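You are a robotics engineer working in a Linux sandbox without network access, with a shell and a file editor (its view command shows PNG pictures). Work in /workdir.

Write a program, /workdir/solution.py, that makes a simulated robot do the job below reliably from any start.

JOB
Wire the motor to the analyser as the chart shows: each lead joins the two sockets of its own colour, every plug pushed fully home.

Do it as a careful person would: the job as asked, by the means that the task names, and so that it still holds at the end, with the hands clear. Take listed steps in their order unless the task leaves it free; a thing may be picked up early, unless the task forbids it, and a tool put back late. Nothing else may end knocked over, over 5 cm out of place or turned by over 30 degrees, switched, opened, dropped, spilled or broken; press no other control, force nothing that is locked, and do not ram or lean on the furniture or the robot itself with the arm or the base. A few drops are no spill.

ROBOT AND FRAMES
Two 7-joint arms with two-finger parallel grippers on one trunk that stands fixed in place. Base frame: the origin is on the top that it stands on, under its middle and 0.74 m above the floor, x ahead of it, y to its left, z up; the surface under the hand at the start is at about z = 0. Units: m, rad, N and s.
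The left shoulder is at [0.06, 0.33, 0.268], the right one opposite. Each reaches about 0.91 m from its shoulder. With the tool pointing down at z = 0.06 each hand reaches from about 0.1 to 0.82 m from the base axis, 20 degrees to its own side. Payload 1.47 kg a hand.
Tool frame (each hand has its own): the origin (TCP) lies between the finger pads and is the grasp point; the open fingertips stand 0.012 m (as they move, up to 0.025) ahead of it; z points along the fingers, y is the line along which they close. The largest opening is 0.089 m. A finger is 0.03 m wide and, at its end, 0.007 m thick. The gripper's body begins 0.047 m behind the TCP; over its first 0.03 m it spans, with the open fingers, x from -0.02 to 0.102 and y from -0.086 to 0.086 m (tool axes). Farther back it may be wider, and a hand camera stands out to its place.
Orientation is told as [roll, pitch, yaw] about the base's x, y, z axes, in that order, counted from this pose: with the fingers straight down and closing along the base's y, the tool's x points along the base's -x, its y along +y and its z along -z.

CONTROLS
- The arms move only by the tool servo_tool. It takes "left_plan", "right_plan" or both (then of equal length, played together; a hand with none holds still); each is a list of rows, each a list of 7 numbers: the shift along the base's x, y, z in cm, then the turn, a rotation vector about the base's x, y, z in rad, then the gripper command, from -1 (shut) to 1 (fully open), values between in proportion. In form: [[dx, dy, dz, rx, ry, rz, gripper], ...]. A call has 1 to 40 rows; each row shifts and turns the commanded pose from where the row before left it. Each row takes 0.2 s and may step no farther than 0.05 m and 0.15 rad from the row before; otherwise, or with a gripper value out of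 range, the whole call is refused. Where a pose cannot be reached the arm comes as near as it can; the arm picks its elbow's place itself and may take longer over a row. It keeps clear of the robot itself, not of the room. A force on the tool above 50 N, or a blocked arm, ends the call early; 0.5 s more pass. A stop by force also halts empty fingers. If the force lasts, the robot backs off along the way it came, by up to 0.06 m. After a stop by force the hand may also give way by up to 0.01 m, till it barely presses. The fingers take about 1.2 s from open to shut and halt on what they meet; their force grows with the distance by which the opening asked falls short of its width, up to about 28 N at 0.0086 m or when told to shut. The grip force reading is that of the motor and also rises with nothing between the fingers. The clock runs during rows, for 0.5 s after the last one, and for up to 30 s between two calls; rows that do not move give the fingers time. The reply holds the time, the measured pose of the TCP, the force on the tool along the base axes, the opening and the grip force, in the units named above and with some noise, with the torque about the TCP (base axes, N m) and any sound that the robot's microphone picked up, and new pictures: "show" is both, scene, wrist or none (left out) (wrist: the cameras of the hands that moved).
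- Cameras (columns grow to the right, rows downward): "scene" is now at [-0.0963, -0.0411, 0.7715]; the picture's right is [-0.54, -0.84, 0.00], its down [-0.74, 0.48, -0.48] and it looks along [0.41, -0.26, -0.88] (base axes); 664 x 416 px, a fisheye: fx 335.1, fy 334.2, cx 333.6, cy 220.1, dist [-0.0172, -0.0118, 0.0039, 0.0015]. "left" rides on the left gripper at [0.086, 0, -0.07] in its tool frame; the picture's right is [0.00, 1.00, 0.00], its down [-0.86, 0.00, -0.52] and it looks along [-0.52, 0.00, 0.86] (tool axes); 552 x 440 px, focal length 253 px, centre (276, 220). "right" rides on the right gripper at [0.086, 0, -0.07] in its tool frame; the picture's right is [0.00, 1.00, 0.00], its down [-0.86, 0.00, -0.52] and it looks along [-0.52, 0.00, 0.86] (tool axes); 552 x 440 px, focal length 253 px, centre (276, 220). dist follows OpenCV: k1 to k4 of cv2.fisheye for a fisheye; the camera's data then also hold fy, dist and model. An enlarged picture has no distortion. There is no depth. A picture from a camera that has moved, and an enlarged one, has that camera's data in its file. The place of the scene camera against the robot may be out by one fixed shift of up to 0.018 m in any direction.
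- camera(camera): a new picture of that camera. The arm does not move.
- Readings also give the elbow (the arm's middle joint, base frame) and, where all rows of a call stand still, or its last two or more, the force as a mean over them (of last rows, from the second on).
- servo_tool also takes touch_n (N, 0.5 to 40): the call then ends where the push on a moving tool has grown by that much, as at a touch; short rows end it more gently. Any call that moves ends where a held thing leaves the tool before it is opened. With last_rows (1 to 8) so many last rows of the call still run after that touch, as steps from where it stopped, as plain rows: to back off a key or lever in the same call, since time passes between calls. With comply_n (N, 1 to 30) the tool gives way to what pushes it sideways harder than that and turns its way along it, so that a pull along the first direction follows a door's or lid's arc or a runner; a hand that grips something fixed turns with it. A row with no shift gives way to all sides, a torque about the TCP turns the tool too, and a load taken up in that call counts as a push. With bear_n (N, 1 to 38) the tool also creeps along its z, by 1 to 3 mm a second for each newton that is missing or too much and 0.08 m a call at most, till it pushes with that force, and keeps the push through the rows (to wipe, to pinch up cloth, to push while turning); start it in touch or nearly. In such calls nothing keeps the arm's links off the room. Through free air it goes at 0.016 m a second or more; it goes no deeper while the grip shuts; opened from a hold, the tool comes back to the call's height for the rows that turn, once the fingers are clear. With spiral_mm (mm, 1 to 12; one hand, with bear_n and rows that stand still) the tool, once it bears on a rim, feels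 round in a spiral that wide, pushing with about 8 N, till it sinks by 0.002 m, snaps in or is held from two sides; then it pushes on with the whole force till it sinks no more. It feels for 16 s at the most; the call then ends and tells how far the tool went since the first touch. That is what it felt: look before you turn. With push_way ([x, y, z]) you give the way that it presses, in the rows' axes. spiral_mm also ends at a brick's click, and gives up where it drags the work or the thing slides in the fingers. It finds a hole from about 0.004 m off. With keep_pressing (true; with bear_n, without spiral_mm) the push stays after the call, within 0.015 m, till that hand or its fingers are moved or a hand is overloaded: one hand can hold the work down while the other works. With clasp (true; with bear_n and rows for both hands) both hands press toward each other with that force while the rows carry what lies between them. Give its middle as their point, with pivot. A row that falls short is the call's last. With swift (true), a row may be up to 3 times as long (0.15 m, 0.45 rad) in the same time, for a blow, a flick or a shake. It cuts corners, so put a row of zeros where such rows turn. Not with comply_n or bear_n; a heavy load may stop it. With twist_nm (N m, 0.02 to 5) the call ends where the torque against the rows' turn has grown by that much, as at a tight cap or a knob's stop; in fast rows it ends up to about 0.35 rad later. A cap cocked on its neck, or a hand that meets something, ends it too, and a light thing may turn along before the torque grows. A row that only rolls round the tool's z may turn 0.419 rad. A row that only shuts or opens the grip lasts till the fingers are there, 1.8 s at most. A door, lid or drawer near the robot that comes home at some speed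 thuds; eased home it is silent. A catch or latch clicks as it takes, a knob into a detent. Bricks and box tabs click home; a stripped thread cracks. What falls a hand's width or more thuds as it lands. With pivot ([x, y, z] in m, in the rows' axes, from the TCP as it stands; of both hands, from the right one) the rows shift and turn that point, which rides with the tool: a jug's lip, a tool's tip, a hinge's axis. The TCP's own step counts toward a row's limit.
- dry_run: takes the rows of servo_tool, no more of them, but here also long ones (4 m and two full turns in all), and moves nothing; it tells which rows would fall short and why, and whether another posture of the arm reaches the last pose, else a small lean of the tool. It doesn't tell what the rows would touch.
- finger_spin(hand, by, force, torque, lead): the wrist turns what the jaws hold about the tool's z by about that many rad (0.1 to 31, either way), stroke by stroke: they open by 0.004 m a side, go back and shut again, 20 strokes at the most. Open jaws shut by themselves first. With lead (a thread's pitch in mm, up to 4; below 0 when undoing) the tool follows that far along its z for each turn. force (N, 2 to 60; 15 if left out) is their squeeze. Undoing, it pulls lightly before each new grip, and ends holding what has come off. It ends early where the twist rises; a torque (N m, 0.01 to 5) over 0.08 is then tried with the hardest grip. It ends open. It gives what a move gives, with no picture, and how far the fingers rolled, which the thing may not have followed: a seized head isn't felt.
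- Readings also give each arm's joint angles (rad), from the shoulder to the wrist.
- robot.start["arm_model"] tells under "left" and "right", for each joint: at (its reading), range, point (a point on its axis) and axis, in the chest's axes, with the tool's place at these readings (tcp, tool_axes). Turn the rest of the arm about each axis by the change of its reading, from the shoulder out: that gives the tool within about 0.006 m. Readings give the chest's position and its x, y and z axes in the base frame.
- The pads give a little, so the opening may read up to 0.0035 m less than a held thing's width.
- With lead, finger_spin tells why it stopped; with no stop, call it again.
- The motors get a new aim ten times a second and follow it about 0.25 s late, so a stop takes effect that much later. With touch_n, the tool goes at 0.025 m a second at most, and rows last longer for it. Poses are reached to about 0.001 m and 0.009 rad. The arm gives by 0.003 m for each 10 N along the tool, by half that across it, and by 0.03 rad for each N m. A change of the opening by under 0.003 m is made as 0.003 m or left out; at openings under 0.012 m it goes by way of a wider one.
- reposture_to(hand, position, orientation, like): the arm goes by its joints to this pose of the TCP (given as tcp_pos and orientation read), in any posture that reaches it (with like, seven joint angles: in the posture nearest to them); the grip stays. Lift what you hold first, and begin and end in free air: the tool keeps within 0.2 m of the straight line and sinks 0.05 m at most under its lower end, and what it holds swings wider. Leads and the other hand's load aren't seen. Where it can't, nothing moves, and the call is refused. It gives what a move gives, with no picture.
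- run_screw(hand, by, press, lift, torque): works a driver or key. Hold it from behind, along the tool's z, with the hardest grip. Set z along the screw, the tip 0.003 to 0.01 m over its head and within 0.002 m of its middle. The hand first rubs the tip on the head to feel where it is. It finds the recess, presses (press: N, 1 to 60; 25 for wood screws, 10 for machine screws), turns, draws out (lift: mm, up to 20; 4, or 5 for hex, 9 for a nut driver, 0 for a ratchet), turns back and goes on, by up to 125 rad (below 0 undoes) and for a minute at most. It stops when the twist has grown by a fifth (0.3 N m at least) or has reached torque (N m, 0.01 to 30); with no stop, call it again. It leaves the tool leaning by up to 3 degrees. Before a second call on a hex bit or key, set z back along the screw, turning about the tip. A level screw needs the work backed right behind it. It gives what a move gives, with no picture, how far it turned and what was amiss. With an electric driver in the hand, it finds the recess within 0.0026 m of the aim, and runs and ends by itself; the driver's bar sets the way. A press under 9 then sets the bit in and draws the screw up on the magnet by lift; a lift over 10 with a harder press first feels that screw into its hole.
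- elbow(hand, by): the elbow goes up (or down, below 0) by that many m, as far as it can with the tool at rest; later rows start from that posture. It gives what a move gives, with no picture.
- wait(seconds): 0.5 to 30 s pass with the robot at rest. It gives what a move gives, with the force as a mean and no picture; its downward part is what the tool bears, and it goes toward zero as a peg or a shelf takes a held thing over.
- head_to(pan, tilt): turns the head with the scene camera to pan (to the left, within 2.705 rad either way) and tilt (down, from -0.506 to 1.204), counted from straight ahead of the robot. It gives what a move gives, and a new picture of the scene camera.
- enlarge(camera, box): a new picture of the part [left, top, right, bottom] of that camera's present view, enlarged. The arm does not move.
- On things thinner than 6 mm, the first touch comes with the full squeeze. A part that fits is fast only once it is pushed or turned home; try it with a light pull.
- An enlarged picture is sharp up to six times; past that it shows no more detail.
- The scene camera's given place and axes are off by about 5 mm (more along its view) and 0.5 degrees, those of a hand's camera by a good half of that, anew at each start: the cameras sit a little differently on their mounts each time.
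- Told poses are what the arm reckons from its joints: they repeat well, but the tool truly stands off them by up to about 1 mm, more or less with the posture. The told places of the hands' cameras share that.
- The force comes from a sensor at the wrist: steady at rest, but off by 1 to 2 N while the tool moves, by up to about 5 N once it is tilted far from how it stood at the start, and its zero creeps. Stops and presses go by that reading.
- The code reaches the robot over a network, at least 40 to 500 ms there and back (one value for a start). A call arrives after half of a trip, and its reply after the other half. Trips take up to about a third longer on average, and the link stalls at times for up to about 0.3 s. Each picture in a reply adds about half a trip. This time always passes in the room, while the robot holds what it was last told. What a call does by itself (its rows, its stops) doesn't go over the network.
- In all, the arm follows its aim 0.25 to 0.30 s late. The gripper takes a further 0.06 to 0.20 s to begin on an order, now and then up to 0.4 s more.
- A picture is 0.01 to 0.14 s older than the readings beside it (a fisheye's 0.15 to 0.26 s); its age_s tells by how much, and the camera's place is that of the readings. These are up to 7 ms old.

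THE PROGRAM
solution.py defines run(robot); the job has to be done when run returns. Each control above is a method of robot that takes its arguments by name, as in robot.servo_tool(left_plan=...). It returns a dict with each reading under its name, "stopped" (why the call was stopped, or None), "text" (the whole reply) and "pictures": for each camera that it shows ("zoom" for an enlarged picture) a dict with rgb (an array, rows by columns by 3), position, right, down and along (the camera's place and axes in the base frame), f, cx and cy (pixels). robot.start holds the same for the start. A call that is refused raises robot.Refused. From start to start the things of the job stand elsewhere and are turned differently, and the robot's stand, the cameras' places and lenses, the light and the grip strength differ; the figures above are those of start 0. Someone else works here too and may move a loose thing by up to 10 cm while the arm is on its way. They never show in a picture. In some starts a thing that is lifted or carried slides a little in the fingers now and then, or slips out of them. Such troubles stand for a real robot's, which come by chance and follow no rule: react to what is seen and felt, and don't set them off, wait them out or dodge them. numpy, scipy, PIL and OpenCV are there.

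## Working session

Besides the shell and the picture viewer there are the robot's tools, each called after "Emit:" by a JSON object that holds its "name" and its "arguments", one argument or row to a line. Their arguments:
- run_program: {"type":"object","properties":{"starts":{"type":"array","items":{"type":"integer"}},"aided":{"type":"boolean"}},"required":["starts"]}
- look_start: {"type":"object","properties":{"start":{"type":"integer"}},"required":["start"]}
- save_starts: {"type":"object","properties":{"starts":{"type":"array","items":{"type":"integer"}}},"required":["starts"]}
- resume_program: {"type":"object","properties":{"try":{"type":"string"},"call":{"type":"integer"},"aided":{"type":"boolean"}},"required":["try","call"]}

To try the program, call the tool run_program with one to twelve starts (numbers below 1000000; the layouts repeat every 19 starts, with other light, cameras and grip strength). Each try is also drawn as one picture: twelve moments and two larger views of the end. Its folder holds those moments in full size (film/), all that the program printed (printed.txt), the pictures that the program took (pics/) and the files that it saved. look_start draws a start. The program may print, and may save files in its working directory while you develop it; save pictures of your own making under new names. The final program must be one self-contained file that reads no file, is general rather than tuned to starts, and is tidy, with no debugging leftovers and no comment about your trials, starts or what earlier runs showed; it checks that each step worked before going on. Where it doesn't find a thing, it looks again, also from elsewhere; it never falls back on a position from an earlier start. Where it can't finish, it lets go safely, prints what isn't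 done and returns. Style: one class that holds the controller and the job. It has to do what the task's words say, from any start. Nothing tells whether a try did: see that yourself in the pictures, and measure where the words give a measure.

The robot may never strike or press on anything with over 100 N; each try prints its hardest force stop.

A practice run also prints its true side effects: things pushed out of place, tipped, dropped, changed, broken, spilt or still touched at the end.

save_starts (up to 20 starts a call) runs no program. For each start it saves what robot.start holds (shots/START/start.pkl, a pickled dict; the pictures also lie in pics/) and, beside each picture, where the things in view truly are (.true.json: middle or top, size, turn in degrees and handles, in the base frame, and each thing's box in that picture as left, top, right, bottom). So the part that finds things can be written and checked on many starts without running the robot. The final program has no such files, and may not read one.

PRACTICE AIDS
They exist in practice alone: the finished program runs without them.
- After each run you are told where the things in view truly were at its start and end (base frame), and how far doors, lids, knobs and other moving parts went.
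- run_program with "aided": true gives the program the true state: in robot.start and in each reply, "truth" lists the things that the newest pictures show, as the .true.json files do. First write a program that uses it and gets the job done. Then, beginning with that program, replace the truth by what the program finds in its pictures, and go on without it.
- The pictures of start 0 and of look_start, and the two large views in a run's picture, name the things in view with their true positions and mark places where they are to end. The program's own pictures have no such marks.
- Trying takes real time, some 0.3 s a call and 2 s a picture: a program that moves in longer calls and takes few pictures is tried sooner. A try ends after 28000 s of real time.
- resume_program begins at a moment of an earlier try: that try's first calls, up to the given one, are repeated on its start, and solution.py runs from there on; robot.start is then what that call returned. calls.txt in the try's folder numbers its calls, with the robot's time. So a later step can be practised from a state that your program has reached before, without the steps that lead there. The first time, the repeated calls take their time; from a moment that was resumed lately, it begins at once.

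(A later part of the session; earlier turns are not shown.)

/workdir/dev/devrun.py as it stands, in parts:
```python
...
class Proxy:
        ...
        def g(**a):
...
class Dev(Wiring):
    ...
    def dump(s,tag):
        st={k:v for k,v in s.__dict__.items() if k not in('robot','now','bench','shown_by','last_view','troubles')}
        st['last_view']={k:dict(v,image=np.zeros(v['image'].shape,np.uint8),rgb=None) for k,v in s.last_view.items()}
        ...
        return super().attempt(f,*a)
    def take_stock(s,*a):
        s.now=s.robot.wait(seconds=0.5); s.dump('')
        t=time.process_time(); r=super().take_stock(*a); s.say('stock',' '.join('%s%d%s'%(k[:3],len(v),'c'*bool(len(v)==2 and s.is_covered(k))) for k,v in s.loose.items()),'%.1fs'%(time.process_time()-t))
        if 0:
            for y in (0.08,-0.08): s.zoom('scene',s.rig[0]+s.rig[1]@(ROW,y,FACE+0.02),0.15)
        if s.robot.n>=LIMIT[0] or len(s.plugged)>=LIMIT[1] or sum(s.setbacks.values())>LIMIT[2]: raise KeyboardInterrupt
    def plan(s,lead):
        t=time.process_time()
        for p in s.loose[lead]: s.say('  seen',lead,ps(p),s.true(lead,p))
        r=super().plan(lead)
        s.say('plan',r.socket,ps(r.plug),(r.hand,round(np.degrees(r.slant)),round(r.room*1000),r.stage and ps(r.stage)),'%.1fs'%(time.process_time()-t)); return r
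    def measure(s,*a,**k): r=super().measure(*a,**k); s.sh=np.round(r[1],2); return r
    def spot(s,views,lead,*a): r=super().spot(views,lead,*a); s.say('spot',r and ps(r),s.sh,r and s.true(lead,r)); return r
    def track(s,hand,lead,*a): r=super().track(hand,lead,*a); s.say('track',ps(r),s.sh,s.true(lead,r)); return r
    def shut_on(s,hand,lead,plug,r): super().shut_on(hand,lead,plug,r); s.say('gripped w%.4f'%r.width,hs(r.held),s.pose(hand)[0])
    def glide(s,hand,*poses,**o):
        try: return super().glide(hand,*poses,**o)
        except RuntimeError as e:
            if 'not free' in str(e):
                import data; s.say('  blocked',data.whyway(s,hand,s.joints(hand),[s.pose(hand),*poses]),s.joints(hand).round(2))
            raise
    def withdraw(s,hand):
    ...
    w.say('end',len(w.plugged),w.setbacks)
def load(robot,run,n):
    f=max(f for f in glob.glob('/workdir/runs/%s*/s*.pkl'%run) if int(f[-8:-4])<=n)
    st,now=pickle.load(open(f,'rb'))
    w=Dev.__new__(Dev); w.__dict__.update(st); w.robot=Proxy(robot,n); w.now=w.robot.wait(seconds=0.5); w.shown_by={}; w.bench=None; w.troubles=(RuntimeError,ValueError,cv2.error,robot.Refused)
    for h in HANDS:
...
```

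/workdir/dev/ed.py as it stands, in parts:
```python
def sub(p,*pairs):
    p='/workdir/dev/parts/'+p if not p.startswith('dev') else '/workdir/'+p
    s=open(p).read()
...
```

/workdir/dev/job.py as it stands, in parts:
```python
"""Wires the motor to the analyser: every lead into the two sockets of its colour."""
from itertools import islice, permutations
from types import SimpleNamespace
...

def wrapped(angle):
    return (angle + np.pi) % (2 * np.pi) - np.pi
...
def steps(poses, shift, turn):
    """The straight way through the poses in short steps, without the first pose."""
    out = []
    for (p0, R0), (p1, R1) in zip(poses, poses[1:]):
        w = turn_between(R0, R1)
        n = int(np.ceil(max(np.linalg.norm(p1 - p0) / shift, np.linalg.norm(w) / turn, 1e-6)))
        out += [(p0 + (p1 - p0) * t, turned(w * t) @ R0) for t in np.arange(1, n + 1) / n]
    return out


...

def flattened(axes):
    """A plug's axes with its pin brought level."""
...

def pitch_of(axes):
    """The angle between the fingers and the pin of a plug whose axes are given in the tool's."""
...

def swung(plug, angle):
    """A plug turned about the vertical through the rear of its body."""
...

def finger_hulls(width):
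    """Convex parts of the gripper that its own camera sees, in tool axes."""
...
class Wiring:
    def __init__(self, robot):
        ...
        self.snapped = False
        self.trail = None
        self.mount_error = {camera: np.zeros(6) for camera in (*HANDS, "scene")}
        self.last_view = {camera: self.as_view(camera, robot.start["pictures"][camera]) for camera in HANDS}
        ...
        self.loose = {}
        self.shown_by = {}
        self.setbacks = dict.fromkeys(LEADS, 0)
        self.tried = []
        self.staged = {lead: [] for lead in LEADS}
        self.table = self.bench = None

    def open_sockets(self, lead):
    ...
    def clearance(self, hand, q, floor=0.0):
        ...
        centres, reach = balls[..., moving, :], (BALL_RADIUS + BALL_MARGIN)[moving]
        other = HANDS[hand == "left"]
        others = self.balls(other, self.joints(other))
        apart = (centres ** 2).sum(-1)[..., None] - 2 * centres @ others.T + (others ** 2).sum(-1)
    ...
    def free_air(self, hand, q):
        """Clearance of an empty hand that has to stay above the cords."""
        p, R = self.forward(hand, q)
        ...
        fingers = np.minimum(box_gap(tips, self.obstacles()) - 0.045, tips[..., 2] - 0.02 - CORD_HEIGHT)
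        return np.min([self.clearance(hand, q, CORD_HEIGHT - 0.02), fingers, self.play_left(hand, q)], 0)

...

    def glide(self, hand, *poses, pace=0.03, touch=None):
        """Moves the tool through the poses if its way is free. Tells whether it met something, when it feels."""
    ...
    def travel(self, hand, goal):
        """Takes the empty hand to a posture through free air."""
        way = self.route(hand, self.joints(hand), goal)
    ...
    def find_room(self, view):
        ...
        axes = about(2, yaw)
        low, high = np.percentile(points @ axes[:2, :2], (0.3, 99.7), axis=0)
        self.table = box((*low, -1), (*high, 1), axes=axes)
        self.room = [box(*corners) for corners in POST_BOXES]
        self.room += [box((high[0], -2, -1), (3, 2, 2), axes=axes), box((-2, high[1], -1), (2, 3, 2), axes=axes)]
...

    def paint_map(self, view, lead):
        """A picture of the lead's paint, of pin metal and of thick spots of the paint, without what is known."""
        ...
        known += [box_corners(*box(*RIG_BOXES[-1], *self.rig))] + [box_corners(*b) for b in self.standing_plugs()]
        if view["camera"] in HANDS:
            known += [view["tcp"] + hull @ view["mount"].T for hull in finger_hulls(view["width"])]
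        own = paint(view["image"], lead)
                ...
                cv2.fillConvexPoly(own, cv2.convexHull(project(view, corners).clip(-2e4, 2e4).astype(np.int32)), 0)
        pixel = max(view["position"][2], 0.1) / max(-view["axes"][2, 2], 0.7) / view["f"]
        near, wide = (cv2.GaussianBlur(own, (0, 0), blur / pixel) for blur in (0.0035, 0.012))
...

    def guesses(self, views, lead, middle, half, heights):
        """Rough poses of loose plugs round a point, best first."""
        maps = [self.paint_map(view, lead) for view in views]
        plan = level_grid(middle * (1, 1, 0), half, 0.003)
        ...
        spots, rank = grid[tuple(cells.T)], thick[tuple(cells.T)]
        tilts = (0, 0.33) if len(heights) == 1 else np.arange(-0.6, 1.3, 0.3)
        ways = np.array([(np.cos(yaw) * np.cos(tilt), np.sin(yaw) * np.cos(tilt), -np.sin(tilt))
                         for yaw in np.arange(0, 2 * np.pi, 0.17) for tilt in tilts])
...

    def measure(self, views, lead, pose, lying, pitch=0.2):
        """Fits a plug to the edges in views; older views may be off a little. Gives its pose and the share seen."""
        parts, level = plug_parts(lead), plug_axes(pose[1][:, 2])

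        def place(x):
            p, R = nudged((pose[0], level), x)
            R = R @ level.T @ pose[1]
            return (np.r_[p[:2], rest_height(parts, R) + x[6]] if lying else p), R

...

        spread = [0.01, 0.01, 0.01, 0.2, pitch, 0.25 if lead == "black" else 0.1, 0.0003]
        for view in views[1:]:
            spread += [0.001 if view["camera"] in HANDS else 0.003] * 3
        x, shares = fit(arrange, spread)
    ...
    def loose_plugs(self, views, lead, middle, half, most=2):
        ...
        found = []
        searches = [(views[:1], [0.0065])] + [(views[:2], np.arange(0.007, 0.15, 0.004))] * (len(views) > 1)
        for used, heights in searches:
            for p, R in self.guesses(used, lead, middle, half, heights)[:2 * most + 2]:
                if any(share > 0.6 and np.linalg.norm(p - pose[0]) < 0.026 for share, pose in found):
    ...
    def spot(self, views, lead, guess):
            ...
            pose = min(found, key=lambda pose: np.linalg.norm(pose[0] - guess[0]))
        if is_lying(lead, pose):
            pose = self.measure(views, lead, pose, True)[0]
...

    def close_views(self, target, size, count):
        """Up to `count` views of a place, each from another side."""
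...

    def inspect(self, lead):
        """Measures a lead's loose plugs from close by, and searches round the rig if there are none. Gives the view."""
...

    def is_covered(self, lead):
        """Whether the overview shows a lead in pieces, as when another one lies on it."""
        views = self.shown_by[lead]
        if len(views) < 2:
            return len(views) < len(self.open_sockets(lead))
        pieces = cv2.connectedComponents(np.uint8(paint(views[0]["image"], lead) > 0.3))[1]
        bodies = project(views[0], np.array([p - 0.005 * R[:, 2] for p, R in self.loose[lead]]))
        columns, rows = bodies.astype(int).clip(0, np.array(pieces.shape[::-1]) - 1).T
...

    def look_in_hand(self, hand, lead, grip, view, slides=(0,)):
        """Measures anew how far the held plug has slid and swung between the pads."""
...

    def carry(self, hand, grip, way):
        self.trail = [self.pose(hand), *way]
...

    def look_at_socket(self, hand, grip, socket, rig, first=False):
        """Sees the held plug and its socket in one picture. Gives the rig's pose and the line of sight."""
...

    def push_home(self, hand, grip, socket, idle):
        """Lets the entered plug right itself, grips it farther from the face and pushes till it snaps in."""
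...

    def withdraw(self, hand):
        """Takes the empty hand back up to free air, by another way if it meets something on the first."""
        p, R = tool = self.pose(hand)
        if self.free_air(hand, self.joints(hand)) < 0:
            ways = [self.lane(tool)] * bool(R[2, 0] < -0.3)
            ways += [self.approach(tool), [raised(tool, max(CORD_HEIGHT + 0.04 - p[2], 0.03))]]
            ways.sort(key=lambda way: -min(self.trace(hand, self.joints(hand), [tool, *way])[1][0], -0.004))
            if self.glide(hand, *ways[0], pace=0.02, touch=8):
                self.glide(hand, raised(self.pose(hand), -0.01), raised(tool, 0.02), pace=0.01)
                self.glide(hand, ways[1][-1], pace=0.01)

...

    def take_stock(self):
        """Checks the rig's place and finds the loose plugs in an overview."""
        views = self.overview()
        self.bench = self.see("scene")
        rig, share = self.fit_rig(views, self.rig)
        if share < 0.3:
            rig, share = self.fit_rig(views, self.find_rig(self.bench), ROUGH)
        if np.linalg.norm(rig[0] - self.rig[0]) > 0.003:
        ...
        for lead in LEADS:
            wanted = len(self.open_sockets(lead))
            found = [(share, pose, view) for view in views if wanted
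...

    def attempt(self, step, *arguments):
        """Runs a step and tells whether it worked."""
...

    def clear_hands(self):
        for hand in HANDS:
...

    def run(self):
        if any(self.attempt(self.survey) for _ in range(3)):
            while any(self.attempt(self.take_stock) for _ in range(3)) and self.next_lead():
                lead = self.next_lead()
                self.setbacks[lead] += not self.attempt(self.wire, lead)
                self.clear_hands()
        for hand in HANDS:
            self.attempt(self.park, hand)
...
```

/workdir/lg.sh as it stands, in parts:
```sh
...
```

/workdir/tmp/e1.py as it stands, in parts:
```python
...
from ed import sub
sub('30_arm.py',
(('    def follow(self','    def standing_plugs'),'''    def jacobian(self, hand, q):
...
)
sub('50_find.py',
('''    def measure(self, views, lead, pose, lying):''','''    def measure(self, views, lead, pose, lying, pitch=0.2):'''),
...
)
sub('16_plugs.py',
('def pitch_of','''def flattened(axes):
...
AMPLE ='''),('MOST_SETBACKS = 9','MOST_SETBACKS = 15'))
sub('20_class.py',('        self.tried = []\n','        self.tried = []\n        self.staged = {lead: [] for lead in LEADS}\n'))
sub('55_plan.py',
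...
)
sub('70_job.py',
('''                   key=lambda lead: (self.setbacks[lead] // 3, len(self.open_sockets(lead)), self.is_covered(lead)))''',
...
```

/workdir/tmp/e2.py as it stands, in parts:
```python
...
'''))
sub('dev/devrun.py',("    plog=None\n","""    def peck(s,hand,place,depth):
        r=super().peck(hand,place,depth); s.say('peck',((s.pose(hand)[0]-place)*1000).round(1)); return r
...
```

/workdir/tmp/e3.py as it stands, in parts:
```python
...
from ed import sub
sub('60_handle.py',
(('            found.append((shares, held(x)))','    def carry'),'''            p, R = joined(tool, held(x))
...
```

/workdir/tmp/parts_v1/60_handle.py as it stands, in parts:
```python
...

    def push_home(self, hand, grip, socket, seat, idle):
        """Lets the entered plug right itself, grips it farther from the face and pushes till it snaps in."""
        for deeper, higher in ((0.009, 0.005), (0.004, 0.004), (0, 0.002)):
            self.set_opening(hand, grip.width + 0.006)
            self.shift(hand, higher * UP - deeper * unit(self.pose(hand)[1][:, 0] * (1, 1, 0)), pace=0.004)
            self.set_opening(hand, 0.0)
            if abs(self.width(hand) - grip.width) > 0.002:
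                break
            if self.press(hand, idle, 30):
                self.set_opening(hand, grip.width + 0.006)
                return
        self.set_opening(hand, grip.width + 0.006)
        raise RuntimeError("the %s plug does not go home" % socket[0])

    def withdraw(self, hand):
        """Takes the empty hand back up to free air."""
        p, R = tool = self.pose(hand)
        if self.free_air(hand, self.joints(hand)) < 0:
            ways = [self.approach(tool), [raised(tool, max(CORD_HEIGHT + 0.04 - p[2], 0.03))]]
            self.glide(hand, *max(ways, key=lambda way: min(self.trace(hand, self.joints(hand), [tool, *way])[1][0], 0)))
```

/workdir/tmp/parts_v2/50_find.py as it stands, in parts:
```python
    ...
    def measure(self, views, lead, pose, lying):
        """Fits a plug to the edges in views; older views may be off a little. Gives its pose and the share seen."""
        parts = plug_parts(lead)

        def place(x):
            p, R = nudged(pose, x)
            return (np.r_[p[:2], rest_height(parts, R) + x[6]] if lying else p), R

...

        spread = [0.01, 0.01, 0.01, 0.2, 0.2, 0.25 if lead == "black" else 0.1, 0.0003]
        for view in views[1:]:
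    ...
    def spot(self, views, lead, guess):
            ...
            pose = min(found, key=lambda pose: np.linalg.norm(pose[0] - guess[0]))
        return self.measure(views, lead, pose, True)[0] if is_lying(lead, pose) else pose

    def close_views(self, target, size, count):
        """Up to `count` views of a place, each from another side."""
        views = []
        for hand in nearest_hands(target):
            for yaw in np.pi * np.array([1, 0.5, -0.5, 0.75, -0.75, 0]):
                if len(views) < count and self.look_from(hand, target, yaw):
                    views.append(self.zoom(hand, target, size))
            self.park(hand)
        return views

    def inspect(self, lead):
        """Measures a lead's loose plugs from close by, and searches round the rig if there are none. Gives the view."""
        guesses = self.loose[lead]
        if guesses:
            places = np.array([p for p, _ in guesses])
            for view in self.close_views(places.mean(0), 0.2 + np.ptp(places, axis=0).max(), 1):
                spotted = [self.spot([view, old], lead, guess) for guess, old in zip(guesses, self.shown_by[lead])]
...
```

```bash
cd /workdir; cp -r dev/parts tmp/parts_v3; cp dev/devrun.py tmp/devrun_v3.py
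cat > dev/parts/05_things.py <<'EOF'
LEADS = ("black", "blue", "orange", "yellow")
PIN = {"black": 0.009, "blue": 0.014, "yellow": 0.014, "orange": 0.014}

# Each hand serves the block on its own side.
BLOCK = {"left": "motor", "right": "analyser"}
OTHER = {"left": "right", "right": "left"}
SIDE = {"left": 1.0, "right": -1.0}

# Places round the rig, in its axes, at which a lost plug is looked for.
HIDING_PLACES = np.array([(-0.1, 0.1, 0), (-0.1, -0.1, 0), (0.05, 0.2, 0), (0.05, -0.2, 0), (0.08, 0, 0),
                          (-0.15, 0.3, 0), (-0.15, -0.3, 0)])

# How far edges are looked for, step by step, from a rough and from a good guess.
ROUGH = (0.008, 0.006, 0.005, 0.004, 0.003, 0.002, 0.0012)
NEAR = (0.004, 0.003, 0.002, 0.0012, 0.0008)

# The grip for putting a plug in: the angle between fingers and pin, and the TCP in the plug's axes.
SLANT = 0.61
GRIP_PLACE = np.array([0.011, 0.0, -0.031])

# How far a plug may have slid along itself in the fingers, and spots on both sides of its shoulder's edge.
SLIDES = (0, -0.006, 0.006)
SHOULDER_SPOTS = np.array([[(0.006, y, z) for y in (-0.003, 0.003)] for z in (-0.003, 0.003)])

# Where the free plug of a lifted lead is to hang, and the directions from which the other hand may come to it.
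CATCH_PLACE = np.array([0.29, 0.0, 0.24])
CATCH_SWINGS = (1.2, 0.6, 1.8)

# Heights of the TCP: at the end of a lift, when crossing the row of sockets, and when waiting behind it.
LIFTED, CROSSING, WAITING = 0.42, 0.27, 0.18

# How far across the row from where a hole is seen the pin is tried, one after the other.
DITHER = (0, 0.0013, -0.0013, 0.0026, -0.0026, 0.0039, -0.0039, 0.0006, -0.0006)

AMPLE = 0.006
MOST_SETBACKS = 12
EOF
cat > dev/parts/55_plan.py <<'EOF'

    # ------------------------------------------------------------------ planning

    def finger_room(self, tool, opening, boxes):
        """Room between the fingers at a pose and the table or boxes."""
        local = np.vstack([(FINGER_BALLS[:, :3] + (0, opening / 2, 0)) * (1, side, 1) for side in (-1, 1)])
        centres = tool[0] + local @ tool[1].T
        return (np.minimum(box_gap(centres, boxes), centres[:, 2]) - np.tile(FINGER_BALLS[:, 3], 2)).min()

    def top_grip(self, plug, manner):
        """The tool's pose for taking a loose plug from above in a manner, as deep as there is room; or None."""
        turn, lean, opening = manner
        R = tool_axes(heading(plug[1][:, 2]) + turn, lean)
        ends = PAD_CORNERS @ R.T
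        p = plug[0] - 0.013 * plug[1][:, 2] - ends.mean(0) + np.ptp(ends[:, 2]) / 4 * UP
        tools = [(p + height * UP, R) for height in np.arange(-0.005, 0.0045, 0.0005)]
        return next((tool for tool in tools if self.finger_room(tool, opening, self.obstacles()) > 0.001), None)

    def tries_at(self, lead, plug):
        """The manners in which a plug has been tried where it lies now."""
        return [manner for name, manner, p in self.tried if name == lead and np.linalg.norm(p - plug[0]) < 0.02]

    def pick_options(self, lead):
        """The grips on a lead's loose plugs: the least tried first, then those that are clear of other plugs."""
        options = []
        for plug, view in self.loose[lead]:
            neighbours = [box((-0.007, -0.0085, -0.03), (0.007, 0.0085, 0.01), *pose)
                          for plugs in self.loose.values() for pose, _ in plugs if pose is not plug]
            tries = self.tries_at(lead, plug)
            for manner in product((np.pi, 0), (0, 0.35, -0.35, 0.7, -0.7), (0.032, 0.023)):
                tool = self.top_grip(plug, manner)
                if tool and manner not in tries:
                    crowding = max(0.003 - self.finger_room(raised(tool, 0.003), manner[2], neighbours), 0)
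                    cost = len(tries) + 100 * crowding + 0.3 * abs(manner[1]) - 10 * manner[2] + 20 * tool[0][2]
                    options.append((cost, plug, view, manner, tool))
        return [option[1:] for option in sorted(options, key=lambda option: option[0])]

    def pick_plans(self, lead):
        """Plans that bring a hand over a loose plug, down to it and up again with the whole lead."""
        for plug, view, manner, tool in self.pick_options(lead):
            for hand in nearest_hands(plug[0]):
                postures = self.postures(hand, *tool, step=0.12)
                room = np.minimum(self.clearance(hand, postures), self.deftness(hand, postures))
                postures, room = postures[room > 0], room[room > 0]
                starts, down = self.trace(hand, postures, [tool, above(tool, CORD_HEIGHT + 0.04)])
                up = self.trace(hand, starts, [above(tool, CORD_HEIGHT + 0.04), self.lifted(hand, tool)])[1]
                room = np.min([room, down, up, self.free_air(hand, starts)], 0)
                if (room > 0).any():
                    best = self.easiest(hand, starts, 3 * room).argmax()
                    yield SimpleNamespace(plug=plug, view=view, manner=manner, hand=hand, start=starts[best], room=room[best])

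    def lifted(self, hand, tool):
        """A pose over a grip from which the whole lead hangs, drawn a little toward easy reach."""
        easy = np.array([0.33, 0.25 * SIDE[hand], 0])
        return above((0.75 * tool[0] + 0.25 * easy, tool[1]), LIFTED)

    def seats(self, hand, socket):
        """Poses that a plug may have in a socket, with the gripper behind the row."""
        p, R = self.socket_pose(socket)
        swings = (0,) if socket[0] == "black" else (0, 0.3, -0.3, 0.6, -0.6)
        return [(p, R @ pin_down(SIDE[hand] * swing)) for swing in swings]

    def lane(self, tool):
        """Poses that lead from a socket backward and up. Coming in by them, the hand pushes arched cords aside."""
        p, R = over = raised(tool, 0.03)
        tips, upright = p + 0.03 * R[:, 2], turned(0.5 * R[:, 1])
        places = tips + upright @ (p - tips) + np.arange(0.03, 0.125, 0.01)[:, None] * unit(R[:, 0] * (1, 1, 0))
        room = (box_gap(places[:, None] + BULK[:, :3] @ (upright @ R).T, self.room) - BULK[:, 3]).min(-1)
        entry = places[max((room > 0.015).sum() - 1, 0)], upright @ R
        return [over, entry, raised(entry, 0.09)]

    def ways_in(self, hand, postures, poses, held, socket):
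        """Plans that go from postures through the poses and on to a socket, with the room that each posture leaves."""
        for seat in self.seats(hand, socket):
            end = joined(seat, inverse(held))
            over, entry, _ = self.lane(end)
            way = [above(entry, np.clip(poses[-1][0][2], WAITING, CROSSING)), entry, over]
            seated, rooms = self.trace(hand, postures, [*poses, *way, end])
            rooms = np.minimum(rooms, self.deftness(hand, seated))
            if self.finger_room(end, 0.016, self.standing_plugs()) > -0.002:
                yield SimpleNamespace(seat=seat, way=way, rooms=rooms, room=rooms.max(initial=-1))

    def get_ready(self, hand, lead, poses):
        """Takes a hand to the first of the poses, in a posture from which it gets through them and to its socket."""
        postures = self.postures(hand, *poses[0], step=0.1)
        postures = postures[np.minimum(self.free_air(hand, postures), self.deftness(hand, postures)) > 0]
        plan = best_of(self.ways_in(hand, postures, poses, good_hold(), (lead, BLOCK[hand])))
        if plan is None:
            raise RuntimeError("the %s hand has no posture that leads to its socket" % hand)
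        self.travel(hand, postures[self.easiest(hand, postures, 3 * plan.rooms).argmax()])

    def holding_pose(self, hand):
        """The pose from which a held lead hangs with its free plug at the catching place."""
        tool = np.zeros(3), tool_axes(np.pi + SIDE[hand] * np.pi / 2, -0.5)
        return CATCH_PLACE - free_end(tool, self.grips[hand].held), tool[1]

    def waiting_pose(self, hand, socket):
        """Where a hand holds its plug while the other one works at a socket."""
        p, R = self.socket_pose(socket)
        return above((p + R @ (0.07, 0.17 * SIDE[hand], 0), R @ tool_axes(np.pi + SIDE[hand] * 1.3, -0.5)), WAITING)
EOF
cat > dev/parts/58_lead.py <<'EOF'

    # ------------------------------------------------------------------ handling a lead

    def shut(self, hand, held, chances):
        """Shuts the fingers on a plug. The grip has so many chances of putting the plug in."""
        self.set_opening(hand, 0.0)
        self.grips[hand] = SimpleNamespace(held=held, width=self.width(hand), chances=chances)
        if self.width(hand) < 0.003:
            raise RuntimeError("the %s hand has shut on nothing" % hand)

    def let_go(self, hand):
        self.grips[hand] = None
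        self.set_opening(hand, max(self.width(hand) + 0.006, 0.019))

    def carry(self, hand, *poses):
        if self.glide(hand, *poses, pace=0.02, touch=10):
            raise RuntimeError("the %s hand or its lead is caught" % hand)

    def together(self, goals):
        """Moves hands that hold one lead to their goals by turns, so that the cord stays slack."""
        starts = {hand: self.pose(hand) for hand in goals}
        turns = int(max(np.linalg.norm(goals[hand][0] - starts[hand][0]) for hand in goals) / 0.07) + 1
        for part in np.arange(1, turns + 1) / turns:
            ahead = {hand: between(starts[hand], goals[hand], part) for hand in goals}
            for hand in sorted(goals, key=lambda hand: np.linalg.norm(ahead[hand][0] - self.pose(OTHER[hand])[0])):
                self.carry(hand, ahead[hand])

    def pick_up(self, lead):
        """Takes one of a lead's loose plugs from above and lifts the lead clear."""
        if all(len(self.tries_at(lead, plug)) > 1 for plug, _ in self.loose[lead]):
            self.search_for(lead)
        for _ in range(3):
            plan = best_of(islice(self.pick_plans(lead), 6))
            if plan is None:
                self.tried += [(lead, None, plug[0]) for plug, _ in self.loose[lead]]
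                raise RuntimeError("no %s plug can be reached" % lead)
            hand = plan.hand
            self.park(OTHER[hand])
            self.set_opening(hand, plan.manner[2])
            self.travel(hand, plan.start)
            view = self.zoom(hand, plan.plug[0], 0.2)
            plug = self.spot([view, plan.view], lead, plan.plug)
            if plug is None or np.linalg.norm(plug[0] - plan.plug[0]) < 0.015:
                break
            self.loose[lead] = [(plug, view)]
        self.tried.append((lead, plan.manner, plan.plug[0]))
        tool = plug and self.top_grip(plug, plan.manner)
        if tool is None:
            raise RuntimeError("the %s plug is not free where it was seen" % lead)
        self.glide(hand, above(tool, CORD_HEIGHT), pace=0.02)
        self.glide(hand, tool, pace=0.005, touch=7)
        self.shut(hand, joined(inverse(self.pose(hand)), plug), 0)
        self.carry(hand, above(tool, CORD_HEIGHT + 0.04), self.lifted(hand, tool))

    def catch(self, holder, lead):
        """Lets a lead hang from one hand, and takes its free plug with the other in the grip for putting it in."""
        hand, holding = OTHER[holder], self.holding_pose(holder)
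        if np.linalg.norm(self.pose(holder)[0] - holding[0]) > 0.02:
            self.park(hand)
            self.get_ready(holder, lead, [holding])
        self.set_opening(hand, FULL_WIDTH)
        swing = SIDE[hand] * CATCH_SWINGS[self.setbacks[lead] % len(CATCH_SWINGS)]
        plug = CATCH_PLACE, pin_down(swing)
        for _ in range(3):
            self.dangling = [box((-0.01, -0.01, -0.02), (0.01, 0.01, 0.22), plug[0])]
            tool = joined(plug, inverse(good_hold()))
            self.get_ready(hand, lead, [backed(tool, 0.1), tool])
            expected, plug = plug, faced(self.hanging_plug(hand, lead, plug[0]), lead, SIDE[hand], swing)
            if np.linalg.norm(turn_between(expected[1], plug[1])) < 0.5:
                break
        tool = joined(plug, inverse(good_hold()))
        self.glide(hand, backed(tool, 0.06), tool, pace=0.01)
        self.glide(hand, tool)
        self.set_opening(hand, 0.03)
        p, R = joined(inverse(self.pose(hand)), plug)
        self.shut(hand, (p * (1, 0, 1), about(1, pitch_of(R))), 2)
        if abs(self.width(hand) - (0.017 if lead == "black" else 0.013)) > 0.0015:
            self.let_go(hand)
            raise RuntimeError("the fingers have not shut squarely on the hanging %s plug" % lead)

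    def hand_over(self, hand):
        """Leaves the lead to the other hand, lowering the plug that is let go to near where it will hang."""
        holding = self.holding_pose(OTHER[hand])
        self.together({OTHER[hand]: holding, hand: (CATCH_PLACE + (0, 0.1 * SIDE[hand], 0.12), self.holding_pose(hand)[1])})
        self.let_go(hand)
        self.set_opening(hand, FULL_WIDTH)
        self.shift(hand, (0, 0.08 * SIDE[hand], 0))

    def put_down(self, hand):
        """Lays a held plug on the table beside the rig."""
        if self.grips[OTHER[hand]]:
            self.hand_over(hand)
        else:
            place = self.rig[0] + self.rig[1] @ (ROW, 0.24 * SIDE[hand], 0), self.pose(hand)[1]
            self.carry(hand, above(place, self.pose(hand)[0][2]))
            self.glide(hand, above(place, 0.06), pace=0.01, touch=6)
EOF
cat > tmp/e4.py <<'EOF'
import sys; sys.path.insert(0,'/workdir/dev')
from ed import sub
sub('00_head.py',('islice, permutations','islice, permutations, product'))
sub('10_geometry.py',
('def wrapped(','''def above(pose, height):
    return np.r_[pose[0][:2], height], pose[1]


def backed(tool, distance):
    """The tool's pose moved level toward its camera's side."""
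    return tool[0] + distance * unit(tool[1][:, 0] * (1, 1, 0)), tool[1]


def between(start, end, part):
    return start[0] + part * (end[0] - start[0]), turned(part * turn_between(start[1], end[1])) @ start[1]


def wrapped('''),
(('    out = []\n    for (p0, R0)',None),'''    out = []
    for start, end in zip(poses, poses[1:]):
        length = max(np.linalg.norm(end[0] - start[0]) / shift, np.linalg.norm(turn_between(start[1], end[1])) / turn)
        n = int(np.ceil(max(length, 1e-6)))
        out += [between(start, end, part) for part in np.arange(1, n + 1) / n]
    return out
'''))
sub('16_plugs.py',
(('def flattened','def pitch_of'),'''def pin_down(swing):
    """Axes of an upright plug whose x, the side of the hand that holds it, is swung from straight ahead."""
    return about(2, swing) @ np.diag([1, -1, -1])


def good_hold():
    """A plug's pose in the tool's axes, in the grip for putting it in."""
    return inverse((GRIP_PLACE, about(1, -SLANT)))


def free_end(tool, held):
    """About where the free plug of a lead hangs: the cord leaves the held one backward and arches down."""
    p, R = joined(tool, held)
    outward = unit((-R[:, 2] - 0.2 * tool[1][:, 0]) * (1, 1, 0))
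    return p + 0.06 * outward - (0.335 + 0.06 * R[2, 2]) * UP


def faced(plug, lead, side, swing):
    """A hanging plug with its x toward the hand that takes it: a flat plug decides that itself, a round one does not."""
    p, R = plug
    if lead == "black":
        swing = side * np.clip((side * heading(R[:, 0]) + 0.3) % np.pi - 0.3, -0.1, 2.6)
    across = unit(np.cross(R[:, 2], pin_down(swing)[:, 0]))
    return p, np.column_stack([np.cross(across, R[:, 2]), across, R[:, 2]])


'''),
(('def swung','def finger_hulls'),''),
('< 0.005\n','< 0.007\n'))
sub('20_class.py',
('        self.trail = None\n','        self.grips = dict.fromkeys(HANDS)\n        self.dangling = []\n'),
('        self.shown_by = {}\n',''),
('        self.staged = {lead: [] for lead in LEADS}\n',''),
('        self.table = self.bench = None\n',''))
sub('30_arm.py',
('        other = HANDS[hand == "left"]\n        others = self.balls(other, self.joints(other))','        others = self.balls(OTHER[hand], self.joints(OTHER[hand]))'),
('"""Clearance of an empty hand that has to stay above the cords."""','"""Clearance of a hand that has to stay above the cords and away from a hanging lead."""'),
('''        return np.min([self.clearance(hand, q, CORD_HEIGHT - 0.02), fingers, self.play_left(hand, q)], 0)''',
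'''        parts = np.concatenate([self.balls(hand, q), tips[..., None, :]], -2)
        cord = (box_gap(parts, self.dangling) - np.r_[BALL_RADIUS, 0.055]).min(-1)
        return np.min([self.clearance(hand, q, CORD_HEIGHT - 0.02), fingers, cord, self.play_left(hand, q)], 0)'''),
('Takes the empty hand to a posture','Takes a hand to a posture'))
sub('45_survey.py',('        self.table = box((*low, -1), (*high, 1), axes=axes)\n',''),
('        low, high = np.percentile(points @ axes[:2, :2], (0.3, 99.7), axis=0)\n','        high = np.percentile(points @ axes[:2, :2], 99.7, axis=0)\n'))
sub('50_find.py',
(('    def paint_map','        if view["camera"] in HANDS'),'''    def known_things(self):
        """The corners of what may look like a plug from above: the post, the chart, the rig's parts, plugs in place."""
        origin, axes = self.rig
        boxes = self.room[:len(POST_BOXES)] + self.room[-1:] + [box(*RIG_BOXES[-1], *self.rig)] + self.standing_plugs()
        return [box_corners(*b) for b in boxes] + [origin + corners @ axes.T for corners, _ in rig_parts()]

    def paint_map(self, view, lead, middle, known):
        """A picture of the lead's paint, of pin metal and of thick spots of the paint, without what is known."""
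'''),
('            known += [view["tcp"]','            known = known + [view["tcp"]'),
('max(view["position"][2], 0.1) / max(-view["axes"][2, 2], 0.7) / view["f"]','np.linalg.norm(middle - view["position"]) / view["f"]'),
('''    def guesses(self, views, lead, middle, half, heights):
        """Rough poses of loose plugs round a point, best first."""
        maps = [self.paint_map(view, lead) for view in views]''','''    def guesses(self, views, lead, middle, half, heights, tilts, known):
        """Rough poses of plugs round a point, best first."""
        maps = [self.paint_map(view, lead, middle, known) for view in views]'''),
('        tilts = (0, 0.33) if len(heights) == 1 else np.arange(-0.6, 1.3, 0.3)\n',''),
('lying, pitch=0.2):','lying, slack=0.001):'),
('''        parts, level = plug_parts(lead), plug_axes(pose[1][:, 2])

        def place(x):
            p, R = nudged((pose[0], level), x)
            R = R @ level.T @ pose[1]
''','''        parts = plug_parts(lead)

        def place(x):
            p, R = nudged(pose, x)
'''),
('0.01, 0.2, pitch, 0.25','0.01, 0.2, 0.2, 0.25'),
('[0.001 if view["camera"] in HANDS','[slack if view["camera"] in HANDS'),
('''        searches = [(views[:1], [0.0065])] + [(views[:2], np.arange(0.007, 0.15, 0.004))] * (len(views) > 1)
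        for used, heights in searches:
            for p, R in self.guesses(used, lead, middle, half, heights)[:2 * most + 2]:''',
'''        searches = [(views[:1], [0.0065], (0, 0.33)), (views[:2], np.arange(0.007, 0.15, 0.004), np.arange(-0.6, 1.3, 0.3))]
        for used, heights, tilts in searches[:len(views)]:
            for p, R in self.guesses(used, lead, middle, half, heights, tilts, self.known_things())[:2 * most + 2]:'''),
(('        if is_lying(lead, pose):','    def close_views'),'''        return self.measure(views, lead, pose, True)[0] if is_lying(lead, pose) else pose

    def hanging_plug(self, hand, lead, middle):
        """The pose of a plug that hangs before a hand, from two views side by side."""
        p, R = self.pose(hand)
        views = []
        for aside in (0.035, -0.035):
            self.glide(hand, (p + aside * R[:, 1], R))
            self.now = self.robot.wait(seconds=1.5)
            views.append(self.zoom(hand, middle + 0.01 * UP, 0.24))
        heights = middle[2] + np.arange(-0.06, 0.08, 0.004)
        found = [self.measure(views, lead, (place, axes @ about(2, roll)), False, slack=0.0002)
                 for place, axes in self.guesses(views, lead, middle, (0.09, 0.09), heights, (1.5,), [])[:2]
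                 for roll in (np.arange(4) * np.pi / 4 if lead == "black" else (0,))]
        pose, shares = max(found, key=lambda f: sum(f[1]), default=(None, [0]))
        if min(shares) < 0.3 or pose[1][2, 2] > -0.9:
            raise RuntimeError("the free %s plug is not seen hanging" % lead)
        return pose

'''),
(('    def inspect(self','    def is_covered'),'''    def search_for(self, lead):
        """Looks for a lead's plugs with the hands' cameras, all round the rig."""
        for offset in np.roll(HIDING_PLACES, self.setbacks[lead], 0):
            target = self.rig[0] + self.rig[1] @ offset
            views = self.close_views(target, 0.35, 2)
            found = self.loose_plugs(views, lead, target, (0.16, 0.16)) if views else []
            if any(share > 0.45 for share, _ in found):
                self.loose[lead] = [(pose, views[0]) for share, pose in found if share > 0.45]
                return

'''),
('''        views = self.shown_by[lead]
        if len(views) < 2:
            return len(views) < len(self.open_sockets(lead))
        pieces = cv2.connectedComponents(np.uint8(paint(views[0]["image"], lead) > 0.3))[1]
        bodies = project(views[0], np.array([p - 0.005 * R[:, 2] for p, R in self.loose[lead]]))''',
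'''        if len(self.loose[lead]) < 2:
            return True
        view = self.loose[lead][0][1]
        pieces = cv2.connectedComponents(np.uint8(paint(view["image"], lead) > 0.3))[1]
        bodies = project(view, np.array([p - 0.005 * R[:, 2] for (p, R), _ in self.loose[lead]]))'''),
)
sub('60_handle.py',
(('    # ---','    def look_in_hand'),'''    # ------------------------------------------------------------------ putting a plug in

'''),
(('    def carry(','    def look_at_socket'),''),
(('    def push_home','    def withdraw'),'''    def push_home(self, hand, grip, socket, seat, idle):
        """Pushes the entered plug till it snaps in. If it sticks, it is left to right itself and gripped again."""
        self.press(hand, idle, 18)
        for gap in (0.009, 0.007):
            if not self.snapped:
                self.set_opening(hand, grip.width + 0.005)
                self.glide(hand, above(self.pose(hand), joined(seat, inverse(good_hold()))[0][2] + gap), pace=0.004)
                self.set_opening(hand, 0.0)
                if abs(self.width(hand) - grip.width) > 0.002:
                    break
                self.press(hand, idle, 30)
        if not self.snapped:
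            grip.chances = 0
            raise RuntimeError("the %s plug does not go home" % socket[0])

    def insert(self, hand, lead):
        """Brings a hand's plug to its socket and puts it in, while the other hand waits with the other end."""
        grip, socket, other = self.grips[hand], (lead, BLOCK[hand]), OTHER[hand]
        grip.chances -= 1
        plans = list(self.ways_in(hand, self.joints(hand)[None], [self.pose(hand)], grip.held, socket))
        plan = best_of(plans) or max(plans, key=lambda plan: plan.room)
        if self.grips[other]:
            waiting = self.waiting_pose(other, socket)
            self.together({hand: plan.way[0], other: above(waiting, plan.way[0][0][2])})
            self.carry(other, waiting)
        self.carry(hand, *plan.way)
        self.push_home(hand, grip, socket, plan.seat, self.enter(hand, grip, socket, plan.seat))
        self.plugged.append(socket)
        self.let_go(hand)
        self.withdraw(hand)
        self.park(hand)

    def unplug(self, hand, lead):
        """Draws a plug out of its socket, so that the lead's other end can be taken anew."""
        socket, other = (lead, BLOCK[hand]), OTHER[hand]
        if self.grips[other]:
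            self.carry(other, self.waiting_pose(other, socket))
        self.plugged.remove(socket)
        try:
            tool = joined(self.seats(hand, socket)[0], inverse(good_hold()))
            over, entry, top = self.lane(tool)
            self.set_opening(hand, 0.026 if lead == "black" else 0.021)
            self.get_ready(hand, lead, [top])
            self.carry(hand, entry, over)
            self.glide(hand, raised(tool, 0.001), pace=0.003, touch=8)
            self.shut(hand, good_hold(), 2)
        except self.troubles:
            self.plugged += [socket] * (self.grips[hand] is None)
            raise
        self.glide(hand, over, pace=0.002)
        self.carry(hand, entry, top)
        if not self.grips[other]:
            self.carry(hand, self.lifted(hand, top))

'''),
(('    def withdraw',None),'''    def withdraw(self, hand):
        """Takes a hand back up to free air, by another way if it meets something on the first."""
        tool = self.pose(hand)
        if tool[0][2] < WAITING - 0.01:
            ways = [self.lane(tool)] * bool(tool[1][2, 0] < -0.3) + [[above(tool, CORD_HEIGHT + 0.04)]]
            ways.sort(key=lambda way: -min(self.trace(hand, self.joints(hand), [tool, *way])[1][0], -0.004))
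            if self.glide(hand, *ways[0], pace=0.02, touch=8):
                self.glide(hand, raised(self.pose(hand), -0.01), raised(tool, 0.02), pace=0.01)
                self.glide(hand, ways[-1][-1], pace=0.01)
'''))
sub('70_job.py',
('        self.bench = self.see("scene")\n',''),
('self.find_rig(self.bench)','self.find_rig(self.see("scene"))'),
(('            wanted = len','    def attempt('),'''            found = [(share, pose, view) for view in views if self.open_sockets(lead)
                     for share, pose in self.loose_plugs([view], lead, np.array([0.25, 0, 0]), (0.32, 0.52))]
            self.loose[lead] = [f[1:] for f in distinct(sorted(found, key=lambda f: -f[0]), lambda f: f[1])[:2]]

    def next_lead(self):
        """The lead to go on with: one that lies on top. Setbacks put it off."""
        waiting = [lead for lead in LEADS if self.open_sockets(lead) and self.setbacks[lead] < MOST_SETBACKS]
        return min(waiting, default=None, key=lambda lead: self.setbacks[lead] // 3 + 1.1 * self.is_covered(lead))

    def advance(self, lead):
        """Takes the step that the state of a lead calls for."""
        holding = [hand for hand in HANDS if self.grips[hand]]
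        unfit = [hand for hand in holding if self.grips[hand].chances <= 0]
        served = [hand for hand in HANDS if (lead, BLOCK[hand]) in self.plugged]
        if served and (unfit or not holding):
            self.unplug(served[0], lead)
        elif not holding:
            self.pick_up(lead)
        elif len(holding) == 1 and not served:
            self.catch(holding[0], lead)
        elif unfit:
            self.hand_over(unfit[0])
        else:
            self.insert(min(holding, key=lambda hand: self.pose(hand)[0][2]), lead)

    def check_hands(self):
        """Notes plugs that have slipped in the fingers or out of them, and brings low hands back up."""
        self.dangling = []
        for hand, grip in self.grips.items():
            if grip and self.width(hand) < 0.003:
                self.attempt(self.let_go, hand)
            elif grip and abs(self.width(hand) - grip.width) > 0.002:
                grip.chances = 0
            self.attempt(self.withdraw, hand)

    def wire(self, lead):
        """Goes on with a lead till it is in, is in neither hand, or has had too many setbacks."""
        while self.open_sockets(lead) and self.setbacks[lead] < MOST_SETBACKS:
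            self.setbacks[lead] += not self.attempt(self.advance, lead)
            self.check_hands()
            if not any(self.grips.values()):
                return
        for hand in HANDS:
            if self.grips[hand]:
                self.attempt(self.put_down, hand)
                self.attempt(self.let_go, hand)
                self.attempt(self.withdraw, hand)

'''),
(('    def clear_hands','    def run('),''),
('''                lead = self.next_lead()
                self.setbacks[lead] += not self.attempt(self.wire, lead)
                self.clear_hands()
''','''                self.wire(self.next_lead())
'''))
sub('dev/devrun.py',
(('    def take_stock(s','    def glide(s'),'''    def take_stock(s,*a):
        s.now=s.robot.wait(seconds=0.5); s.dump('')
        t=time.process_time(); r=super().take_stock(*a); s.say('stock',' '.join('%s%d%s'%(k[:3],len(v),'c'*bool(len(v)==2 and s.is_covered(k))) for k,v in s.loose.items()),'%.1fs'%(time.process_time()-t))
        if s.plugged:
            for y in (0.08,-0.08): s.zoom('scene',s.rig[0]+s.rig[1]@(ROW,y,FACE+0.02),0.15)
        if s.robot.n>=LIMIT[0] or len(s.plugged)>=LIMIT[1]: raise KeyboardInterrupt
    def advance(s,lead):
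        if sum(s.setbacks.values())>LIMIT[2]: raise KeyboardInterrupt
        s.now=s.robot.wait(seconds=0.5); s.dump(lead); s.see('scene'); super().advance(lead)
    def pick_up(s,lead): super().pick_up(lead); s.say('PICKED',lead,np.round(s.tried[-1][1],2),[(h,g.width) for h,g in s.grips.items() if g])
    def catch(s,holder,lead):
        super().catch(holder,lead); h=OTHER[holder]; g=s.grips[h]; s.zoom(h,s.pose(h)[0]-0.02*UP,0.12); s.say('CAUGHT',h,'w%.4f'%g.width,hs(g.held),s.true(lead,joined(s.pose(h),g.held)))
    def hand_over(s,hand): super().hand_over(hand); s.say('HANDED',hand)
    def unplug(s,hand,lead): super().unplug(hand,lead); s.say('UNPLUGGED',hand)
    def hanging_plug(s,hand,lead,middle):
        r=super().hanging_plug(hand,lead,middle); s.say('hanging',((r[0]-CATCH_PLACE)*1000).round(),'tilt%.0f'%np.degrees(np.arccos(-r[1][2,2])),'to%.0f'%np.degrees(heading(r[1][:,2])),'x%.0f'%(np.degrees(heading(r[1][:,0]))%180),np.round(max(s.shs,key=sum),2),s.true(lead,r)); return r
    shs=[]
    def guesses(s,*a): s.shs=[]; return super().guesses(*a)
    def measure(s,*a,**k): r=super().measure(*a,**k); s.sh=np.round(r[1],2); s.shs=s.shs+[r[1]]; return r
    def spot(s,views,lead,*a): r=super().spot(views,lead,*a); s.say('spot',r and ps(r),s.sh,r and s.true(lead,r)); return r
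'''),
(('    def withdraw(s','    def look_at_socket'),''),
(('    def push_home(s','SH=[]'),'''    def push_home(s,hand,grip,socket,seat,idle):
        super().push_home(hand,grip,socket,seat,idle); s.zoom(hand,seat[0]+0.02*UP,0.12); s.say('IN',socket,s.true(socket[0],seat))
'''),
("not in('robot','now','bench','shown_by','last_view','troubles')}","not in('robot','now','last_view','troubles','shs')}\n        st['loose']={k:[(p,dict(v,image=None,rgb=None)) for p,v in L] for k,L in s.loose.items()}"),
(('def go(','def load('),'''def go(robot,resume=None,plugs=9,setbacks=5,lead=None):
    LIMIT[1:]=plugs,setbacks
    try:
        if resume:
            w=load(robot,*resume); w.now=robot.start; w.setbacks=dict.fromkeys(LEADS,0); w.survey=lambda:None
            w.dump=lambda tag,d=w.dump:(w.__dict__.pop('survey',0),w.__dict__.pop('dump',0),d(tag))
            if lead: w.wire(lead); w.survey=lambda:None; w.dump=lambda tag,d=w.dump:(w.__dict__.pop('survey',0),w.__dict__.pop('dump',0),d(tag))
        else: w=Dev(Proxy(robot))
        w.run()
    except KeyboardInterrupt:
        pass
    w.say('end',len(w.plugged),w.setbacks)
'''),
("w.now=w.robot.wait(seconds=0.5); w.shown_by={}; w.bench=None; w.troubles","w.now=robot.start; w.troubles"),
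)
EOF
python3 tmp/e4.py; ./build.sh; python3 -c "
import sys; sys.path.insert(0,'dev'); import devrun"; wc -l dev/job.py
cat > solution.py <<'EOF'
import sys; sys.path.insert(0,'/workdir/dev')
import devrun
def run(robot): devrun.go(robot,setbacks=3)
EOF
```

```text
1504 dev/job.py
```

Emit:
{"name": "run_program", "arguments": {
  "starts": [41],
  "aided": true
}}

```text
start 41: the program crashed; ended at 0 s after 0 calls; force stops 0; side effects: none; picture: runs/032_start41/film.png
truly, at the start (base frame, m): blue phase lead middle [0.409, -0.269, 0.003]; blue phase plug middle [0.317, -0.213, 0.006], turned 69.0 degrees; blue phase plug middle [0.302, -0.252, 0.006], turned 69.0 degrees; yellow phase lead middle [0.446, 0.405, 0.003]; yellow phase plug middle [0.338, 0.412, 0.006], turned 98.0 degrees; yellow phase plug middle [0.343, 0.37, 0.006], turned 98.0 degrees; orange phase lead middle [0.383, 0.21, 0.02]; orange phase plug middle [0.346, 0.253, 0.006], turned 56.0 degrees; orange phase plug middle [0.323, 0.218, 0.006], turned 56.0 degrees; sensor lead middle [0.36, -0.365, 0.003]; sensor plug middle [0.275, -0.301, 0.006], turned 64.0 degrees; sensor plug middle [0.257, -0.339, 0.006], turned 64.0 degrees; wiring chart middle [0.531, 0.077, 0.133], turned -88.0 degrees; motor test rig middle [0.25, 0.013, 0.027], turned -91.0 degrees
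truly, at the end (base frame, m): blue phase lead middle [0.409, -0.269, 0.003]; blue phase plug middle [0.317, -0.213, 0.006], turned 69.0 degrees; blue phase plug middle [0.302, -0.252, 0.006], turned 69.0 degrees; yellow phase lead middle [0.446, 0.405, 0.003]; yellow phase plug middle [0.338, 0.412, 0.006], turned 98.0 degrees; yellow phase plug middle [0.343, 0.37, 0.006], turned 98.0 degrees; orange phase lead middle [0.383, 0.21, 0.02]; orange phase plug middle [0.346, 0.253, 0.006], turned 56.0 degrees; orange phase plug middle [0.323, 0.218, 0.006], turned 56.0 degrees; sensor lead middle [0.36, -0.365, 0.003]; sensor plug middle [0.275, -0.301, 0.006], turned 64.0 degrees; sensor plug middle [0.257, -0.339, 0.006], turned 64.0 degrees; wiring chart middle [0.531, 0.077, 0.133], turned -88.0 degrees; motor test rig middle [0.25, 0.013, 0.027], turned -91.0 degrees
Traceback (most recent call last):
  File "solution.py", line 3, in run
    def run(robot): devrun.go(robot,setbacks=3)
                    ~~~~~~~~~^^^^^^^^^^^^^^^^^^
  File "/workdir/dev/devrun.py", line 104, in go
    else: w=Dev(Proxy(robot))
            ~~~^^^^^^^^^^^^^^
  File "/workdir/dev/job.py", line 538, in __init__
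    self.last_view = {camera: self.as_view(camera, robot.start["pictures"][camera]) for camera in HANDS}
                              ~~~~~~~~~~~~^^^^^^^^^^^^^^^^^^^^^^^^^^^^^^^^^^^^^^^^^
  File "/workdir/dev/devrun.py", line 35, in as_view
    v=super().as_view(camera,picture); v['n']=getattr(s.robot,'n',0)
  File "/workdir/dev/job.py", line 793, in as_view
    image=levelled(picture["rgb"]), mount=np.eye(3))
          ~~~~~~~~^^^^^^^^^^^^^^^^
  File "/workdir/dev/job.py", line 259, in levelled
    table = coarse[paint(coarse, "green") > 0.8][:, 1]
                   ~~~~~^^^^^^^^^^^^^^^^^
  File "/workdir/dev/job.py", line 238, in paint
    green = hued("green") * ramp(saturation, 0.08, 0.2) * ramp(saturation * value, 0.02, 0.05)
            ~~~~^^^^^^^^^
  File "/workdir/dev/job.py", line 235, in hued
    a, b, c, d = HUES[name]
                 ^^^^
NameError: name 'HUES' is not defined
```

```bash
cd /workdir; ./lg.sh 032 'FAIL|IN |end|stop|blocked|[A-Z]{6}|hanging|spot|press|look' 190
```

```text
(no output)
```

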